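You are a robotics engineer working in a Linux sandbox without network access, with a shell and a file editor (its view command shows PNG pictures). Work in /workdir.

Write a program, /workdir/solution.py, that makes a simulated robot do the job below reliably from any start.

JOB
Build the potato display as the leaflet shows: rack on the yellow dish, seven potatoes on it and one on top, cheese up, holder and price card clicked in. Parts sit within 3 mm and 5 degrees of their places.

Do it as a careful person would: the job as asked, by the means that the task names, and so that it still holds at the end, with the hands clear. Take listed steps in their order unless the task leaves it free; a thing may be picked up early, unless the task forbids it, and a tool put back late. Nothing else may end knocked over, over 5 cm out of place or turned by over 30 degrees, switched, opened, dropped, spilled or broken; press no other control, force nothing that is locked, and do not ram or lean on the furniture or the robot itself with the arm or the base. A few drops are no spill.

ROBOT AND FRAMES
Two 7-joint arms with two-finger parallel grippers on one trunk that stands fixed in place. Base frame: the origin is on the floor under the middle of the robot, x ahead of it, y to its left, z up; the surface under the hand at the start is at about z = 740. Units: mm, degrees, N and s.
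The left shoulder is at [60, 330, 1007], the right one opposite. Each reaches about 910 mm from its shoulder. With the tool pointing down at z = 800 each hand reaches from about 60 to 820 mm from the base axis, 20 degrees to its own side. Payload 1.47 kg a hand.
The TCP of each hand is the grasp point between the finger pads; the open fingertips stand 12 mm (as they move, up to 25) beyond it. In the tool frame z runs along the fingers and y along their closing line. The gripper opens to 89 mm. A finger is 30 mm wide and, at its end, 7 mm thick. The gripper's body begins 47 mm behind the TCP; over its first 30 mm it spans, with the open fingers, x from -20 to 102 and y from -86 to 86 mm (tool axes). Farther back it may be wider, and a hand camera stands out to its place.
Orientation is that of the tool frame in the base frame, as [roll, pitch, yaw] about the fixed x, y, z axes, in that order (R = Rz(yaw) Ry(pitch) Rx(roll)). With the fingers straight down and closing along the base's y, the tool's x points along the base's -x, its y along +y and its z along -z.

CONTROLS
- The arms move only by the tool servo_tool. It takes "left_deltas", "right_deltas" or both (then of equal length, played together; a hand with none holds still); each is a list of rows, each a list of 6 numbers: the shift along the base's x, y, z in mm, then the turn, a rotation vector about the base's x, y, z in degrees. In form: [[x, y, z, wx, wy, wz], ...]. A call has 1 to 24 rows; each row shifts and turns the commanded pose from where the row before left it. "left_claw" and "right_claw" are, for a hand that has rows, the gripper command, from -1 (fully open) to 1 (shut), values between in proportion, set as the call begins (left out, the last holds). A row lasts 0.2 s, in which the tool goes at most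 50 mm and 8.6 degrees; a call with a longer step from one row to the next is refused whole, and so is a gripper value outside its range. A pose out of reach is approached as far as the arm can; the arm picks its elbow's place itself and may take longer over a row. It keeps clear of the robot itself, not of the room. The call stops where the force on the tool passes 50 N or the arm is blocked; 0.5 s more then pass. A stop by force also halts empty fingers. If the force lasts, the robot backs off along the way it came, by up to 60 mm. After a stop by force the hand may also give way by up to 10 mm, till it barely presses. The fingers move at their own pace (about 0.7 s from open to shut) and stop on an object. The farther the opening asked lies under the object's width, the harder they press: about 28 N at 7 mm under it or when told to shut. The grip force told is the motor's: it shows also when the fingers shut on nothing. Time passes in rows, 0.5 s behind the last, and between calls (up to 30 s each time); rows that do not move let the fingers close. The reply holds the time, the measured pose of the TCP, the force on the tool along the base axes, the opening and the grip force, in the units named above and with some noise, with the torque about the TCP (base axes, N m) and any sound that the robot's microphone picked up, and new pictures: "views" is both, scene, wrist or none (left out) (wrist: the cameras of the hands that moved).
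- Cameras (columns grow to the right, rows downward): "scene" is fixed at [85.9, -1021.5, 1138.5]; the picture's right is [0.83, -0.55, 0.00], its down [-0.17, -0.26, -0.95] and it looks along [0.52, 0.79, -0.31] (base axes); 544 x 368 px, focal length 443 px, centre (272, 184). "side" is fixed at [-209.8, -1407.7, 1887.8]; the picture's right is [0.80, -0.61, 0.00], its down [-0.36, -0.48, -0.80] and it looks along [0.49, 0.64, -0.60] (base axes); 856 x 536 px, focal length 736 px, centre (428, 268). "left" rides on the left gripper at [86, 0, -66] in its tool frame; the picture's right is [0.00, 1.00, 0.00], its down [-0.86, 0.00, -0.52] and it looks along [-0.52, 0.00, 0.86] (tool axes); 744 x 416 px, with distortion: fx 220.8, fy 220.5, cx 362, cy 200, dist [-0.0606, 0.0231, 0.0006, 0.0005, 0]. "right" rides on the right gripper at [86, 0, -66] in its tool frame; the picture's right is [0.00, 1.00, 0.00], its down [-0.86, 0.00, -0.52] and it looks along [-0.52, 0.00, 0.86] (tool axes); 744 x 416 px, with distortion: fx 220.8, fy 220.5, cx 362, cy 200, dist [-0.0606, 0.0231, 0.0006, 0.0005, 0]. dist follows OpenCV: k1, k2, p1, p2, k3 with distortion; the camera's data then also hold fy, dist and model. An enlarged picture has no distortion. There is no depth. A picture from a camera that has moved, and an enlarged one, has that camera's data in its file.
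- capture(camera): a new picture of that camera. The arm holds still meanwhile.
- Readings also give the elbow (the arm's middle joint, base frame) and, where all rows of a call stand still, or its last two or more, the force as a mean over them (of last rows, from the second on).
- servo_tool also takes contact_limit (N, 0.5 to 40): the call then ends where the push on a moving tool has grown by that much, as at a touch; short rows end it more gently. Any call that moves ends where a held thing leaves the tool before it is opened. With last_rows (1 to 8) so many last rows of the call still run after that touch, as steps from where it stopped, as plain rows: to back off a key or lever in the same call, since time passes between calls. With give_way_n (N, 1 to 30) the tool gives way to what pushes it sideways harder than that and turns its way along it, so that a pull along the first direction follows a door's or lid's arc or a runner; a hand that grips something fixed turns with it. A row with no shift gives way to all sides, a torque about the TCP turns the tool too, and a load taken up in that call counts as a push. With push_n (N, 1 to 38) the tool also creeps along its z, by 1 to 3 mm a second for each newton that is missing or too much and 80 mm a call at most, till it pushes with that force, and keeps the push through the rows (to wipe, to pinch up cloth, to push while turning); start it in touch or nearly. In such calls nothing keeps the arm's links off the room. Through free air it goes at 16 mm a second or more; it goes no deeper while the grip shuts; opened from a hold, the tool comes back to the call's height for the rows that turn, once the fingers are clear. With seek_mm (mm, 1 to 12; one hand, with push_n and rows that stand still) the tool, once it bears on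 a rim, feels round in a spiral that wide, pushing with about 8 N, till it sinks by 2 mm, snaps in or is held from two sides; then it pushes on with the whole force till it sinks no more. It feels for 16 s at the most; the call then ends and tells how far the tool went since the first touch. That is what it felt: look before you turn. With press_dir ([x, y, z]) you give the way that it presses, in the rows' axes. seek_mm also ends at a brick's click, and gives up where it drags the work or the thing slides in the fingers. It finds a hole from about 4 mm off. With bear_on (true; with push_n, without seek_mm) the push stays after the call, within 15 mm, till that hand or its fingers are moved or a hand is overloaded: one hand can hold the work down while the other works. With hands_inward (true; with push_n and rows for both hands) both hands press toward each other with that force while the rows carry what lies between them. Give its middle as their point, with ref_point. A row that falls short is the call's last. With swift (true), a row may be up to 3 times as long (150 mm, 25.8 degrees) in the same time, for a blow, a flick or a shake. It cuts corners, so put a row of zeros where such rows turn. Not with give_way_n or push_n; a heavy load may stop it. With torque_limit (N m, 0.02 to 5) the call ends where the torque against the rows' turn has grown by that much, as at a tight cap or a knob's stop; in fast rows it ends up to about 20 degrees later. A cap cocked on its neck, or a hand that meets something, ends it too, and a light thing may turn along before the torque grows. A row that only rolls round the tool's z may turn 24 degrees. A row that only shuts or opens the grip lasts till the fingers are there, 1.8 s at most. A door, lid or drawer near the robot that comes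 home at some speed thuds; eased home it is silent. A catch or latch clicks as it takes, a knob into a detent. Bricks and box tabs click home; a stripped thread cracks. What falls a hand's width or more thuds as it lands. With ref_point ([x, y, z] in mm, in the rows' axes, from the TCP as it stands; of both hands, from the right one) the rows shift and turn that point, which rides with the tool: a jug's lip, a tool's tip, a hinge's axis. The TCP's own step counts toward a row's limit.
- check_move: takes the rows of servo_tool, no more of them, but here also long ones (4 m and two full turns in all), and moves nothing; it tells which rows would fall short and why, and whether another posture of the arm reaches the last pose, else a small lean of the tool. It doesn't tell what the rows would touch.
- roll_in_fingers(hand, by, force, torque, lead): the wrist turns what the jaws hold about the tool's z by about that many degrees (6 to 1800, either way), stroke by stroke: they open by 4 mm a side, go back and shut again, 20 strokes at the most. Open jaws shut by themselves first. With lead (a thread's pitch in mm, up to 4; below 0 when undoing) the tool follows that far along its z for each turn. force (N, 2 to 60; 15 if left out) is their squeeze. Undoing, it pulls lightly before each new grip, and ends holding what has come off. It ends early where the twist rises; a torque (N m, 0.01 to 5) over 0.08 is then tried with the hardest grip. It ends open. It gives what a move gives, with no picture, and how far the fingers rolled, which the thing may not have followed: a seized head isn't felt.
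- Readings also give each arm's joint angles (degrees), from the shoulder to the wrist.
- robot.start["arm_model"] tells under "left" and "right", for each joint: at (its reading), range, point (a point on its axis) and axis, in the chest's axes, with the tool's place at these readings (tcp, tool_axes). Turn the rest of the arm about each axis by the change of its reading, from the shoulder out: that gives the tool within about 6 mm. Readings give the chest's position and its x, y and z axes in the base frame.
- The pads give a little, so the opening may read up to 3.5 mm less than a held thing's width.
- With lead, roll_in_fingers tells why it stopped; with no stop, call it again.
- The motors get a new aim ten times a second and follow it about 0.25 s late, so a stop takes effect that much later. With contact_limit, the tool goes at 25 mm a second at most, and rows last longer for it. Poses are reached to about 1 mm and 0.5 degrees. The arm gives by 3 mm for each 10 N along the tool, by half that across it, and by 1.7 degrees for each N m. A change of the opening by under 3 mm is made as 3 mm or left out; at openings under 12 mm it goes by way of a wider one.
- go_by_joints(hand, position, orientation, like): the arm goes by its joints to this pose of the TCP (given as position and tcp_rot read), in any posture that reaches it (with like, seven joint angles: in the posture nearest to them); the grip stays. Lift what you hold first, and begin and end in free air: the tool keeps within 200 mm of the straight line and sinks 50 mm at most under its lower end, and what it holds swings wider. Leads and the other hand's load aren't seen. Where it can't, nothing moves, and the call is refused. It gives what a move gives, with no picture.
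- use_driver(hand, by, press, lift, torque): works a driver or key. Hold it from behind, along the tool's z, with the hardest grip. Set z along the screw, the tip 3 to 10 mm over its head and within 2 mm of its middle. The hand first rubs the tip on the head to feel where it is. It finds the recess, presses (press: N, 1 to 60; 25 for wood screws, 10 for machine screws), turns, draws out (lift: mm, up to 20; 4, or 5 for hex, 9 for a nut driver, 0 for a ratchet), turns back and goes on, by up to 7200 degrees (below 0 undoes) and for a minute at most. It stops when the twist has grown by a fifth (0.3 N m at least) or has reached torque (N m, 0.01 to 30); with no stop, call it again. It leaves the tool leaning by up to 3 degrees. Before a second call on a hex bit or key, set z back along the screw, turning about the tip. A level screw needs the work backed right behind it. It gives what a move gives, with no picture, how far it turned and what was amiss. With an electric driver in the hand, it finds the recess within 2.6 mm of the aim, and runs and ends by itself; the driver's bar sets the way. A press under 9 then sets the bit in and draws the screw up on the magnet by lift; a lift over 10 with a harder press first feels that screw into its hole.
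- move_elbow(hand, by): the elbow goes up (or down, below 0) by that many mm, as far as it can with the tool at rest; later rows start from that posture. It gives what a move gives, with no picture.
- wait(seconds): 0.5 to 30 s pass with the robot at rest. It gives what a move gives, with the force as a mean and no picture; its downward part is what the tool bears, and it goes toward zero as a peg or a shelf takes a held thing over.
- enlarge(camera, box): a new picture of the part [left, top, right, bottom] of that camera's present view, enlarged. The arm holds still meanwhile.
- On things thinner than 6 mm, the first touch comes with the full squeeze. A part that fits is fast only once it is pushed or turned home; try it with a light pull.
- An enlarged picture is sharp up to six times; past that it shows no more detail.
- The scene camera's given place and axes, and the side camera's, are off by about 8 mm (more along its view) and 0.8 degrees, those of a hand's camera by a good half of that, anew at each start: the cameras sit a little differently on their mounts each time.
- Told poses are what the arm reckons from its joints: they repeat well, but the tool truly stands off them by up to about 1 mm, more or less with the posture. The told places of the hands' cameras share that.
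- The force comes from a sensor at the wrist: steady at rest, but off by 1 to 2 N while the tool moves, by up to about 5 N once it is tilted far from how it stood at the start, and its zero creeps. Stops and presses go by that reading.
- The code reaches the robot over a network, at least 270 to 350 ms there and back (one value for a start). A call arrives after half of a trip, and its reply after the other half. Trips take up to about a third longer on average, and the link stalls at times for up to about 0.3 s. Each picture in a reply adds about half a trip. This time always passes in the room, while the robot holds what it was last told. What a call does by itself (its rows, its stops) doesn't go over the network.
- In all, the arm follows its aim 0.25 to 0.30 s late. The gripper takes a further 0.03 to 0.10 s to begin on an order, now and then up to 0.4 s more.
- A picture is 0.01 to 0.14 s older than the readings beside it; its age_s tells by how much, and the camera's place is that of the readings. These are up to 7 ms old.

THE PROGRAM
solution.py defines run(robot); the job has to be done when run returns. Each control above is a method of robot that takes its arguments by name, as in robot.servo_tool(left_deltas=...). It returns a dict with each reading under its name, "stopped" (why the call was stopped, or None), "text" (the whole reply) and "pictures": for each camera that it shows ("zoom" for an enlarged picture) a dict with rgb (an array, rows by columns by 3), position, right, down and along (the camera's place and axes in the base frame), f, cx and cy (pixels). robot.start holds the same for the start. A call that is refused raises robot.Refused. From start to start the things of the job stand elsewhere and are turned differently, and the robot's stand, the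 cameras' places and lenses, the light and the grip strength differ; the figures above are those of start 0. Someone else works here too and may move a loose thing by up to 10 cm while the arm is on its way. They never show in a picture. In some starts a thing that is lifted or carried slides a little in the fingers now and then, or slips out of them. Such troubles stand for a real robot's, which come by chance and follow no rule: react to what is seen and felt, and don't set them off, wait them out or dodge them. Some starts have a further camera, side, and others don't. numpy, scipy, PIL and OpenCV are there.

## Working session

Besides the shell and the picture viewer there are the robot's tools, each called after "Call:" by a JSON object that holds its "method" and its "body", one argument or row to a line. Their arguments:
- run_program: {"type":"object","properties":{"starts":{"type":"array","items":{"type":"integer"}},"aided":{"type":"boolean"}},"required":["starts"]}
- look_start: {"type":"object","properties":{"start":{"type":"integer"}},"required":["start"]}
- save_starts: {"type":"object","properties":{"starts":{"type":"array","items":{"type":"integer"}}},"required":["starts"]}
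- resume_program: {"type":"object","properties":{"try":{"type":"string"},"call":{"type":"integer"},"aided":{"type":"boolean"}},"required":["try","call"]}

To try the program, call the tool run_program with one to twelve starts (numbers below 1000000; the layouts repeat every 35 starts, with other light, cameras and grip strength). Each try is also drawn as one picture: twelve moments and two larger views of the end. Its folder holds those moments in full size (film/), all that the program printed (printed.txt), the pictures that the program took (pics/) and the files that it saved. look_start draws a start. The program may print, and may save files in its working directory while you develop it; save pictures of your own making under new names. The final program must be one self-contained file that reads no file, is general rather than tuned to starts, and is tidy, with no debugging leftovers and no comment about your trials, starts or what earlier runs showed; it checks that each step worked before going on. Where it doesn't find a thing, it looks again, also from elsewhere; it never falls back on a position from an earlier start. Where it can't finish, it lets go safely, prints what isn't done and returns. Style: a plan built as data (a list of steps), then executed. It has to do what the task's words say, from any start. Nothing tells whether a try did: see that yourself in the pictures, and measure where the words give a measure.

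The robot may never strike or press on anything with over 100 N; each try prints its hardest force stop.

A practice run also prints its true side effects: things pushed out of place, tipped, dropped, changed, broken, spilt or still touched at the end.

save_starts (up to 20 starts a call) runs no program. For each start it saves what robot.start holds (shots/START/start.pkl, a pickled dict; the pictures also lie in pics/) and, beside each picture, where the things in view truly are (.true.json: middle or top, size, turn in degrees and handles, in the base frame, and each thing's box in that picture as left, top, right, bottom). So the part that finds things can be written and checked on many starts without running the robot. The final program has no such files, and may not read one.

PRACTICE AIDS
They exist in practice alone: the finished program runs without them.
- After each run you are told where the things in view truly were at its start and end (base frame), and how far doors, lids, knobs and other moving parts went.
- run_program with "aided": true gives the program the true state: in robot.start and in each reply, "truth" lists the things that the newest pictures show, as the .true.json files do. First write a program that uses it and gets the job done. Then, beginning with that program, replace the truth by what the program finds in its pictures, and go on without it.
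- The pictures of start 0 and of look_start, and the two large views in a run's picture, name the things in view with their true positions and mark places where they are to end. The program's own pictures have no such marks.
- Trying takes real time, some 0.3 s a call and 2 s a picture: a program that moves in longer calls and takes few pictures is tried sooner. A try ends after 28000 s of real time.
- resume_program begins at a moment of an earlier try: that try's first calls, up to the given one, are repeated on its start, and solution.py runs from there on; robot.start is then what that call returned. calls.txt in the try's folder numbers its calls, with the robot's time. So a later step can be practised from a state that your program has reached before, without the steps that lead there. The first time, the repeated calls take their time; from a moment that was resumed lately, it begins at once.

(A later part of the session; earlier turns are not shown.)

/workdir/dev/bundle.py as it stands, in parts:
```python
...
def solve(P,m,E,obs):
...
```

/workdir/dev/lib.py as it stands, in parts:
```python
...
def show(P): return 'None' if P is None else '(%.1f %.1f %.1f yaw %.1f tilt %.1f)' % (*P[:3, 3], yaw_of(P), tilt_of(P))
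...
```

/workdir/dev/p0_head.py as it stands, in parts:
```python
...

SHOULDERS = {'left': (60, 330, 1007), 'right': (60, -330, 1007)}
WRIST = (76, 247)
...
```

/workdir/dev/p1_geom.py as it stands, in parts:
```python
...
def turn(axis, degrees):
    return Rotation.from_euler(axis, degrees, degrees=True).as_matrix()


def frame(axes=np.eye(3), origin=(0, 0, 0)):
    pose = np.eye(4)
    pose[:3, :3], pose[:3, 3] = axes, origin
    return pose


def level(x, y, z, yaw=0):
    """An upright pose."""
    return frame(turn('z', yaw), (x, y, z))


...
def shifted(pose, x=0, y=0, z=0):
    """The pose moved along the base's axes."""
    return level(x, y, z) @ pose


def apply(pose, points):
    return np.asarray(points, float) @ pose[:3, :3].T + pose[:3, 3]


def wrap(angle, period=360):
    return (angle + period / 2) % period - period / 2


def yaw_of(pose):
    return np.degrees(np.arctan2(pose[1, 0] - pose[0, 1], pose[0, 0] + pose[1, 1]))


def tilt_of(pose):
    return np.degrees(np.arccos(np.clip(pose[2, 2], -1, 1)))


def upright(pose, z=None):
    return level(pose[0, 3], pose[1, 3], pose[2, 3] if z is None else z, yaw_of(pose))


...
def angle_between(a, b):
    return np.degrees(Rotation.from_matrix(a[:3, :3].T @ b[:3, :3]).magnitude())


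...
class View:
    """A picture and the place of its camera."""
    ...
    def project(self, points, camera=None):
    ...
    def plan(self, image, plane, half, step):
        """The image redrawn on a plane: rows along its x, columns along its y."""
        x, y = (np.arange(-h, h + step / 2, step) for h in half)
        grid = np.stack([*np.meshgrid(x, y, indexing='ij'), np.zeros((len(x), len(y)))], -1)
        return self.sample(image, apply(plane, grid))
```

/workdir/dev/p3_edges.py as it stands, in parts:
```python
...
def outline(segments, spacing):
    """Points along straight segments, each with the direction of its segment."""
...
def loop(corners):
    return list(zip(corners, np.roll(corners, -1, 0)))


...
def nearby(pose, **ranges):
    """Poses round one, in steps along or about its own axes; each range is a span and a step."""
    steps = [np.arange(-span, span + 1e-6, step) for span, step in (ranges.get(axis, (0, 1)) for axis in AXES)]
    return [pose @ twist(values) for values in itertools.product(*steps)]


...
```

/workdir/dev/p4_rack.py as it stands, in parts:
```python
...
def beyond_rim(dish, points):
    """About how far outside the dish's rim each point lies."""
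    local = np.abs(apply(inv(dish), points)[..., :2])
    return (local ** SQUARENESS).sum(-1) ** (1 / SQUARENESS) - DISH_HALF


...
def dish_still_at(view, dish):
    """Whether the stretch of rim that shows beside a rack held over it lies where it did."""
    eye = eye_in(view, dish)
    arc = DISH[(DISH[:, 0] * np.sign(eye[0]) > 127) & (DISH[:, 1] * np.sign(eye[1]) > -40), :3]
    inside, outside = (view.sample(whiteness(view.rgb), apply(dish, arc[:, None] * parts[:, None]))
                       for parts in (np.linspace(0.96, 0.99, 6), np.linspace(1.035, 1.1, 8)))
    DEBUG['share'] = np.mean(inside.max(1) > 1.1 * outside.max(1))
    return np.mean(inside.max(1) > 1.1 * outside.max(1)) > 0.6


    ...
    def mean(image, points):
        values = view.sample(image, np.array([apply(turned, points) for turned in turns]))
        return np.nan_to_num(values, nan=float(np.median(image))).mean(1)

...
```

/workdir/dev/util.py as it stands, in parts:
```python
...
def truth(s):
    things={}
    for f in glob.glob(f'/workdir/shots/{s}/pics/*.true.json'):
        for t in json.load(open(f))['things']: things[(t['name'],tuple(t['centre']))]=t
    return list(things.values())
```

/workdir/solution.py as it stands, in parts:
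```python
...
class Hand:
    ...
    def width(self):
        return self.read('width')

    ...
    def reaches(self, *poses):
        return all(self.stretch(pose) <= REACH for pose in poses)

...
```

```bash
cd /workdir/dev; python3 - <<'EOF'
s=open('p4_rack.py').read()
s=s.replace("    DEBUG['share'] = np.mean(inside.max(1) > 1.1 * outside.max(1))\n","")
open('p4_rack.py','w').write(s)
EOF
cat > p5_hand.py <<'EOF'


# ---------------------------------------------------------------- the hands

class Trouble(Exception):
    """Something did not go as it should."""


def need(value, complaint):
    """Passes a result on, unless it is missing or false."""
    if value is None or (np.ndim(value) == 0 and not value):
        raise Trouble(complaint)
    return value


def tool(point, facing, tilt=0):
    """A tool pose: its camera's side faces that way, and its fingers lean that way from straight down."""
    return frame(turn('z', facing) @ turn('y', -tilt) @ np.diag([1.0, -1.0, -1.0]), point)


def facing_of(pose):
    return np.degrees(np.arctan2(pose[0, 1], -pose[1, 1]))


class Hand:
    """One arm with its gripper, its camera and what it holds."""

    def __init__(self, robot, name):
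        self.robot, self.name, self.reply = robot, name, robot.start
        self.aim = self.pose
        model = robot.start['arm_model'][name]
        self.wrist_sense = np.sign(np.dot(model['axis'][6], model['tool_axes'][2]))
        self.shoulder = np.array(SHOULDERS[name], float)
        self.lens = View(robot.start['pictures'][name])
        self.camera = inv(self.pose) @ self.lens.told
        self.mount = np.eye(4)
        self.load = self.source = self.load_width = None

    def read(self, key):
        return self.reply[self.name + '_' + key]

    @property
    def pose(self):
        return frame(Rotation.from_euler('xyz', self.read('tcp_rot'), degrees=True).as_matrix(), self.read('position'))

    @property
    def holds(self):
        return self.load is not None and self.read('width') > 0.85 * self.load_width - 0.6

    def bearing(self, pose):
        x, y = pose[:2, 3] - self.shoulder[:2]
        return np.degrees(np.arctan2(y, x))

    def stretch(self, pose):
        """How far the wrist joint is from the shoulder at a tool pose."""
        offset = apply(inv(pose), self.shoulder) + (0, 0, WRIST[1])
        return np.hypot(offset[2], norm(offset[:2]) - WRIST[0])

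    def easiest(self, poses, ease=EASY_REACH):
        """The first pose that is reached with ease, else the one that stretches the arm least."""
        return min(poses, key=lambda pose: max(ease, self.stretch(pose)))

    def send(self, rows, width=None, **options):
        if width is not None:
            options[self.name + '_claw'] = float(np.clip(1 - 2 * width / OPEN, -1, 1))
        self.reply = self.robot.servo_tool(**{self.name + '_deltas': np.array(rows, float).tolist()}, **options)
        if self.reply['stopped']:
            self.aim = self.pose
        return not self.reply['stopped']

    def path(self, goal, step, spin, pivot):
        """Poses from the present aim to the goal: the pivot goes straight, the wrist the way that its range allows."""
        swing = wrap(facing_of(goal) - facing_of(self.aim))
        wrist = self.wrist_sense * self.read('joint angles')[6] + wrap(self.bearing(goal) - self.bearing(self.aim))
        if abs(wrist - swing) > 165 and abs(swing) > 20:
            swing = min(swing, swing - np.sign(swing) * 360, key=lambda s: abs(wrist - s))
        axes = self.aim[:3, :3]
        lean = Rotation.from_matrix(turn('z', -swing) @ goal[:3, :3] @ axes.T).as_rotvec(degrees=True)
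        start, end = apply(self.aim, pivot), apply(goal, pivot)
        count = int(np.ceil(max(1, norm(end - start) / step, (abs(swing) + norm(lean)) / spin)))
        return [frame(turn('z', swing * part) @ Rotation.from_rotvec(lean * part, degrees=True).as_matrix() @ axes,
                      start + (end - start) * part) @ frame(origin=-np.array(pivot, float))
                for part in np.linspace(0, 1, count + 1)[1:]]

    def follow(self, poses, **options):
        """Goes through poses, a row for each; False where the arm was stopped."""
        rows = [[*(b[:3, 3] - a[:3, 3]), *Rotation.from_matrix(b[:3, :3] @ a[:3, :3].T).as_rotvec(degrees=True)]
                for a, b in zip([self.aim] + poses, poses)]
        if not all(self.send(rows[k:k + 24], **options) for k in range(0, len(rows), 24)):
            return False
        self.aim = poses[-1]
        return True

    def push(self, goal, step, force, **options):
        """Goes slowly toward a pose; False where it met that much resistance first."""
        return self.follow(self.path(goal, step, 2, (0, 0, 0)), contact_limit=force, **options)

    def go(self, goal, step=40, spin=8, pivot=(0, 0, 0), **options):
        """Goes straight to a pose in free air."""
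        for _ in range(3):
            need(self.follow(self.path(goal, step, spin, pivot), **options), f'the {self.name} hand was stopped')
            for _ in range(2):
                if norm(self.pose[:3, 3] - goal[:3, 3]) < 5 and angle_between(self.pose, goal) < 3:
                    return
                self.pause()
            self.aim = self.pose
        raise Trouble(f'the {self.name} hand cannot get to where it should')

    def under(self, pose, height):
        """A pose raised to a height, or as far toward it as the arm reaches."""
        raised = [shifted(pose, z=rise) for rise in np.arange(height - pose[2, 3], 0, -10)]
        return self.easiest(raised + [pose], REACH)

    def rise(self, height, **options):
        if self.aim[2, 3] < height - 2:
            self.go(self.under(self.aim, height), **options)

    def travel(self, goal, height, **options):
        """Goes up to a height, across, and down to the goal."""
        self.rise(height, step=25)
        self.go(self.under(goal, height), **options)
        if self.aim[2, 3] > goal[2, 3]:
            self.go(goal, step=25)

    def settle(self, goal):
        """Goes to a pose close by and takes out what the arm is off."""
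        for _ in range(3):
            self.go(goal, step=10, spin=2)
            self.pause()
            if norm(self.pose[:3, 3] - goal[:3, 3]) < 0.4 and angle_between(self.pose, goal) < 0.25:
                break
            self.aim = self.pose

    def pause(self):
        self.send([[0] * 6])

    def take(self, thing, width, name):
        """Shuts the fingers on a thing of that width."""
        self.send([[0] * 6] * 2, width=max(0, width - 12))
        need(abs(self.read('width') - width) < 1.2 + 0.07 * width, f'the fingers did not close on the {name}')
        self.load, self.source, self.load_width = inv(self.pose) @ thing, thing, self.read('width')

    def let_go(self, width):
        self.send([[0] * 6] * 2, width=width)
        self.load = None

    def carrying_to(self, pose):
        """The tool pose that puts what is held at a pose."""
        return pose @ inv(self.load)

    def slid(self, shift, pitch):
        """Poses that what is held may have slid to between the pads; each range is a span and a step."""
        return [pose @ self.load for pose in nearby(self.pose, x=shift, z=shift, pitch=pitch)]

    def seen_holding(self, pose, name):
        self.load = inv(self.pose) @ need(pose, f'the {name} is not seen in the fingers')

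    def eye_at(self, point, facing, tilt):
        """The tool pose that puts the camera at a point."""
        pose = tool((0, 0, 0), facing, tilt)
        return shifted(pose, *(np.array(point) - (pose @ self.camera)[:3, 3]))

    def eye_on(self, point, distance, facing, tilt):
        """The tool pose from which the camera looks at a point."""
        along = (tool((0, 0, 0), facing, tilt) @ self.camera)[:3, 2]
        return self.eye_at(np.array(point) - distance * along, facing, tilt)

    def eye_over(self, point, height):
        """A tool pose from which the camera sees a point from that far above, clear of the fingers."""
        return self.easiest([self.eye_at(point + (height * np.tan(np.radians(17 - tilt)), 0, height), 0, tilt)
                             for tilt in (0, 10, 20, 30)])

    def picture(self):
        self.pause()
        return View(self.robot.capture(camera=self.name)['pictures'][self.name], self.mount)

    def close_up(self, point, half):
        """An enlarged picture of what lies within that many millimetres of a point."""
        self.pause()
        camera = self.pose @ self.camera @ self.mount
        corners = np.array(point) + half * np.r_[np.eye(3)[:2], -np.eye(3)[:2]] @ camera[:3, :3].T
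        pixels = self.lens.project(corners, camera)
        size = np.array(self.lens.rgb.shape[1::-1])
        low = np.clip(pixels.min(0), 0, size - 60)
        high = np.clip(pixels.max(0), low + 60, size)
        box = [int(value) for value in (*low, *high)]
        return View(self.robot.enlarge(camera=self.name, box=box)['pictures']['zoom'], self.mount)
EOF
cat > p5_moves.py <<'EOF'


# ---------------------------------------------------------------- grips and ways of sliding things

def tab_grip(rack, tab, side):
    return rack @ tool((tab * RACK_HALF, 0, 26), side * 90)


def potato_grip(potato, facing, tilt):
    """Across the potato, from the one of its two ends that is nearer to a given facing."""
    return tool(apply(upright(potato), POTATO_GRIP), facing + wrap(yaw_of(potato) - facing, 180), tilt)


def stem_grip(holder, tilt):
    return upright(holder) @ tool((0, -8, 86), 90, tilt)


def card_grip(card, tilt):
    return upright(card) @ tool((0, 0, 73), 180, tilt)


def card_seat(rack):
    return rack @ HOLDER_SEAT @ CARD_SEAT


def arc(start, end, stride):
    """Level poses after the start up to the end, every step like the one before, as a pushed thing goes."""
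    gap = inv(start) @ end
    count = int(np.ceil(max(1, norm(gap[:2, 3]) / stride, abs(yaw_of(gap)) / 4)))
    spin = yaw_of(gap) / count
    shift = np.linalg.solve(sum(turn('z', spin * k) for k in range(count)), (*gap[:2, 3], 0))
    return [start @ np.linalg.matrix_power(level(*shift, spin), k + 1) for k in range(count)]


def plan_draw(block, dish, edge, in_reach):
    """Where to draw the block to, on an arc that keeps it and a hand behind it clear of the dish and the table's edge."""
    footprint = outline(loop([(-115, 22, 0), (115, 22, 0), (115, -22, 0), (70, -130, 0), (-70, -130, 0), (-115, -22, 0)]), 25)
    ends = [(x, y, 0) for x in (-115, 115) for y in (-22, 22)]
    edge = min(edge, apply(block, ends)[:, 1].min())
    plans = []
    for slip, spin in itertools.product(np.linspace(-0.3, 0.3, 7), np.linspace(-3.5, 3.5, 15)):
        pose, room = block, 45
        for count in range(45):
            if in_reach(pose):
                plans.append((10 * count + 200 * abs(slip) + abs(spin) * count - 8 * room, pose))
                break
            pose = pose @ level(10 * slip, -10, 0, spin)
            room = min(room, beyond_rim(dish, apply(pose, footprint[:, :3])).min(),
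                       apply(pose, ends)[:, 1].min() - edge + 40)
    return min(plans, key=lambda plan: plan[0])[1] if plans else None
EOF
python3 - <<'EOF'
s=open('/workdir/dev/p0_head.py').read()
a=s.index('SHOULDERS')
s=s[:a]+'''POTATO_GRIP, POTATO_WIDTH, POTATO_Z = (-0.7, -1.6, -5), 52.4, 785
PLACES = {'back right': (48, 70, 41.5), 'back left': (-48, 70, 41.5), 'right': (77, 0, 41.5), 'middle': (0, 0, 41.5),
          'left': (-77, 0, 41.5), 'front right': (48, -70, 41.5), 'front left': (-48, -70, 41.5), 'top': (0, 0, 81.5)}

TABLE_MIDDLE, TABLE_HALF = (600, -200), (420, 660)
DISH_HALF, SQUARENESS, RIM_Z = 135, 3.2, 811
RACK_HALF, PITCH, RACK_Z = 117.5, 235 / 19, 760
SOCKET = np.array([0, 108, 24])
BLOCK, BLOCK_Z = ((-115, -22, -28), (115, 22, 0)), 768
BAR = (-48.5, -4.5, 115), (48.5, 4.5, 131)
STEM = (-6, -1.5, 0), (6, 1.5, 115)
CARD = (-45, -1, 0), (45, 1, 70)

SHOULDERS = {'left': (60, 330, 1007), 'right': (60, -330, 1007)}
WRIST = (76, 247)
REACH, EASY_REACH = 630, 555
OPEN = 88.7

AXES = ('x', 'y', 'z', 'roll', 'pitch', 'yaw')
FLAT = ('x', 'y', 'yaw')
DEBUG = {}
'''
open('/workdir/dev/p0_head.py','w').write(s)
EOF
sed -i '1,4{/grips and ways/a\
\
RACK_SEAT, HOLDER_SEAT, CARD_SEAT = level(0, 0, 4), level(0, 107.5, 0), level(0, 0, 119)\
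HOLDER_STAND, CARD_STAND = level(-57.5, 0, -22), level(57.5, 0, -22)\

}' p5_moves.py; head -14 p5_moves.py
cat > t_plan.py <<'EOF'
from lib import *
class H(Hand):
    def __init__(s,n): s.shoulder=np.array(SHOULDERS[n],float)
R=H('right')
for s in range(20):
    T=truth(s); g=lambda n:[t for t in T if t['name']==n][0]
    d=g('square yellow dish'); h=g('card holder'); c=g('cheese potato price card'); k=g('potato rack')
    D=level(*d['centre'][:2],811,wrap(d['yaw'],90)-90); B=level(*((np.array(h['centre'])+c['centre'])/2)[:2],768,c['yaw'])
    for pull in range(0,100,5):
        K=D@level(0,-pull,4); S=shifted(card_seat(K),z=22)
        G=R.easiest([card_grip(S,t) for t in (25,35,45,55)],REACH-5)
        if R.stretch(G)<=REACH+3: break
    tilt=180-tilt_of(G)
    ok=lambda b:R.stretch(shifted(card_grip(b@CARD_STAND,tilt),z=50))<=REACH-10 and R.stretch(shifted(stem_grip(b@HOLDER_STAND,30),z=50))<=REACH-10
    t=time.time(); W=plan_draw(B,K,k['centre'][1]-140,ok); t=time.time()-t
    fp=outline(loop([(-115, 22, 0), (115, 22, 0), (115, -22, 0), (70, -130, 0), (-70, -130, 0), (-115, -22, 0)]), 25)[:,:3]
    A=arc(B,W,10); gap=inv(B)@A[0]
    print(s,'pull',pull,'tilt %.0f %.0f'%(tilt,R.stretch(G)),show(B)[:-10],'->',show(W)[:-10],'len',len(A)*10,'slip %.1f'%(gap[0,3]/10),'room %.0f'%min(beyond_rim(K,apply(a,fp)).min() for a in A),'miny %.0f edge %.0f'%(min(apply(a,fp)[:,1].min() for a in A),k['centre'][1]-140),'stem',[round(R.stretch(stem_grip(B@HOLDER_STAND,t))) for t in (30,45,60)],'%.1fs'%t)
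EOF
python3 t_plan.py
```

```text
# ---------------------------------------------------------------- grips and ways of sliding things

RACK_SEAT, HOLDER_SEAT, CARD_SEAT = level(0, 0, 4), level(0, 107.5, 0), level(0, 0, 119)
HOLDER_STAND, CARD_STAND = level(-57.5, 0, -22), level(57.5, 0, -22)


def tab_grip(rack, tab, side):
    return rack @ tool((tab * RACK_HALF, 0, 26), side * 90)


def potato_grip(potato, facing, tilt):
    """Across the potato, from the one of its two ends that is nearer to a given facing."""
0 pull 0 tilt 25 593 (802.5 -514.0 768.0 yaw -55.0 -> (669.8 -542.8 768.0 yaw -104.0 len 140 slip 0.0 room 107 miny -662 edge -669 stem [566, 540, 526] 0.3s
1 pull 0 tilt 35 617 (842.0 -413.0 768.0 yaw -66.0 -> (717.8 -451.7 768.0 yaw -105.0 len 140 slip 0.2 room 49 miny -567 edge -635 stem [575, 541, 523] 0.3s
2 pull 45 tilt 55 630 (845.5 -543.5 768.0 yaw -102.0 -> (776.0 -529.7 768.0 yaw -126.5 len 80 slip 0.2 room 38 miny -657 edge -695 stem [616, 579, 565] 0.2s
3 pull 0 tilt 55 618 (860.0 -467.0 768.0 yaw -104.0 -> (797.8 -461.8 768.0 yaw -122.0 len 70 slip 0.3 room 37 miny -581 edge -657 stem [622, 586, 571] 0.2s
4 pull 0 tilt 25 617 (834.0 -407.5 768.0 yaw -89.0 -> (674.9 -458.3 768.0 yaw -89.0 len 170 slip 0.3 room 14 miny -573 edge -668 stem [576, 540, 527] 0.2s
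5 pull 0 tilt 45 624 (826.0 -472.0 768.0 yaw -65.0 -> (709.2 -483.8 768.0 yaw -107.0 len 120 slip 0.0 room 84 miny -605 edge -623 stem [570, 537, 519] 0.3s
6 pull 0 tilt 25 539 (866.5 -439.5 768.0 yaw -85.0 -> (778.7 -425.6 768.0 yaw -116.5 len 90 slip 0.0 room 48 miny -556 edge -621 stem [607, 571, 556] 0.2s
7 pull 0 tilt 55 626 (870.5 -367.5 768.0 yaw -123.0 -> (827.7 -341.8 768.0 yaw -118.0 len 50 slip -0.0 room -11 miny -465 edge -584 stem [666, 634, 615] 0.3s
8 pull 0 tilt 25 619 (784.0 -554.0 768.0 yaw -98.0 -> (726.9 -536.8 768.0 yaw -119.0 len 60 slip 0.0 room 68 miny -667 edge -682 stem [554, 518, 505] 0.2s
9 pull 0 tilt 55 623 (767.0 -474.0 768.0 yaw -68.0 -> (675.3 -460.0 768.0 yaw -99.5 len 100 slip -0.3 room 93 miny -591 edge -592 stem [511, 478, 461] 0.2s
10 pull 0 tilt 55 623 (832.0 -454.0 768.0 yaw -109.0 -> (795.2 -438.5 768.0 yaw -119.0 len 40 slip 0.0 room 15 miny -562 edge -662 stem [600, 564, 548] 0.2s
11 pull 0 tilt 25 619 (849.5 -434.0 768.0 yaw -63.0 -> (733.2 -449.8 768.0 yaw -105.0 len 120 slip 0.0 room 102 miny -570 edge -592 stem [586, 554, 535] 0.3s
12 pull 0 tilt 25 519 (763.5 -382.0 768.0 yaw -78.0 -> (678.0 -415.3 768.0 yaw -82.5 len 100 slip 0.2 room 45 miny -531 edge -657 stem [497, 461, 448] 0.2s
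13 pull 0 tilt 55 616 (792.0 -420.5 768.0 yaw -95.0 -> (740.3 -426.6 768.0 yaw -107.5 len 60 slip 0.3 room 38 miny -540 edge -577 stem [541, 504, 492] 0.2s
14 pull 0 tilt 35 614 (896.0 -439.0 768.0 yaw -68.0 -> (702.3 -488.4 768.0 yaw -108.0 len 200 slip 0.2 room 50 miny -605 edge -645 stem [632, 598, 579] 0.3s
15 pull 0 tilt 55 627 (898.5 -441.0 768.0 yaw -116.0 -> (821.1 -415.6 768.0 yaw -124.0 len 90 slip 0.2 room 1 miny -546 edge -662 stem [678, 642, 624] 0.3s
16 pull 0 tilt 25 530 (843.0 -438.5 768.0 yaw -68.0 -> (672.7 -502.4 768.0 yaw -95.0 len 190 slip 0.2 room 49 miny -618 edge -682 stem [579, 545, 527] 0.2s
17 pull 0 tilt 25 624 (868.5 -349.0 768.0 yaw -54.0 -> (657.7 -494.9 768.0 yaw -91.5 len 260 slip 0.3 room 23 miny -610 edge -655 stem [600, 568, 550] 0.3s
18 pull 0 tilt 25 618 (826.0 -511.0 768.0 yaw -104.0 -> (771.0 -487.9 768.0 yaw -125.0 len 60 slip 0.0 room -24 miny -622 edge -772 stem [593, 557, 543] 0.2s
19 pull 0 tilt 35 615 (720.5 -459.0 768.0 yaw -89.0 -> (690.5 -458.0 768.0 yaw -98.0 len 30 slip -0.0 room 54 miny -574 edge -629 stem [467, 431, 420] 0.1s
```

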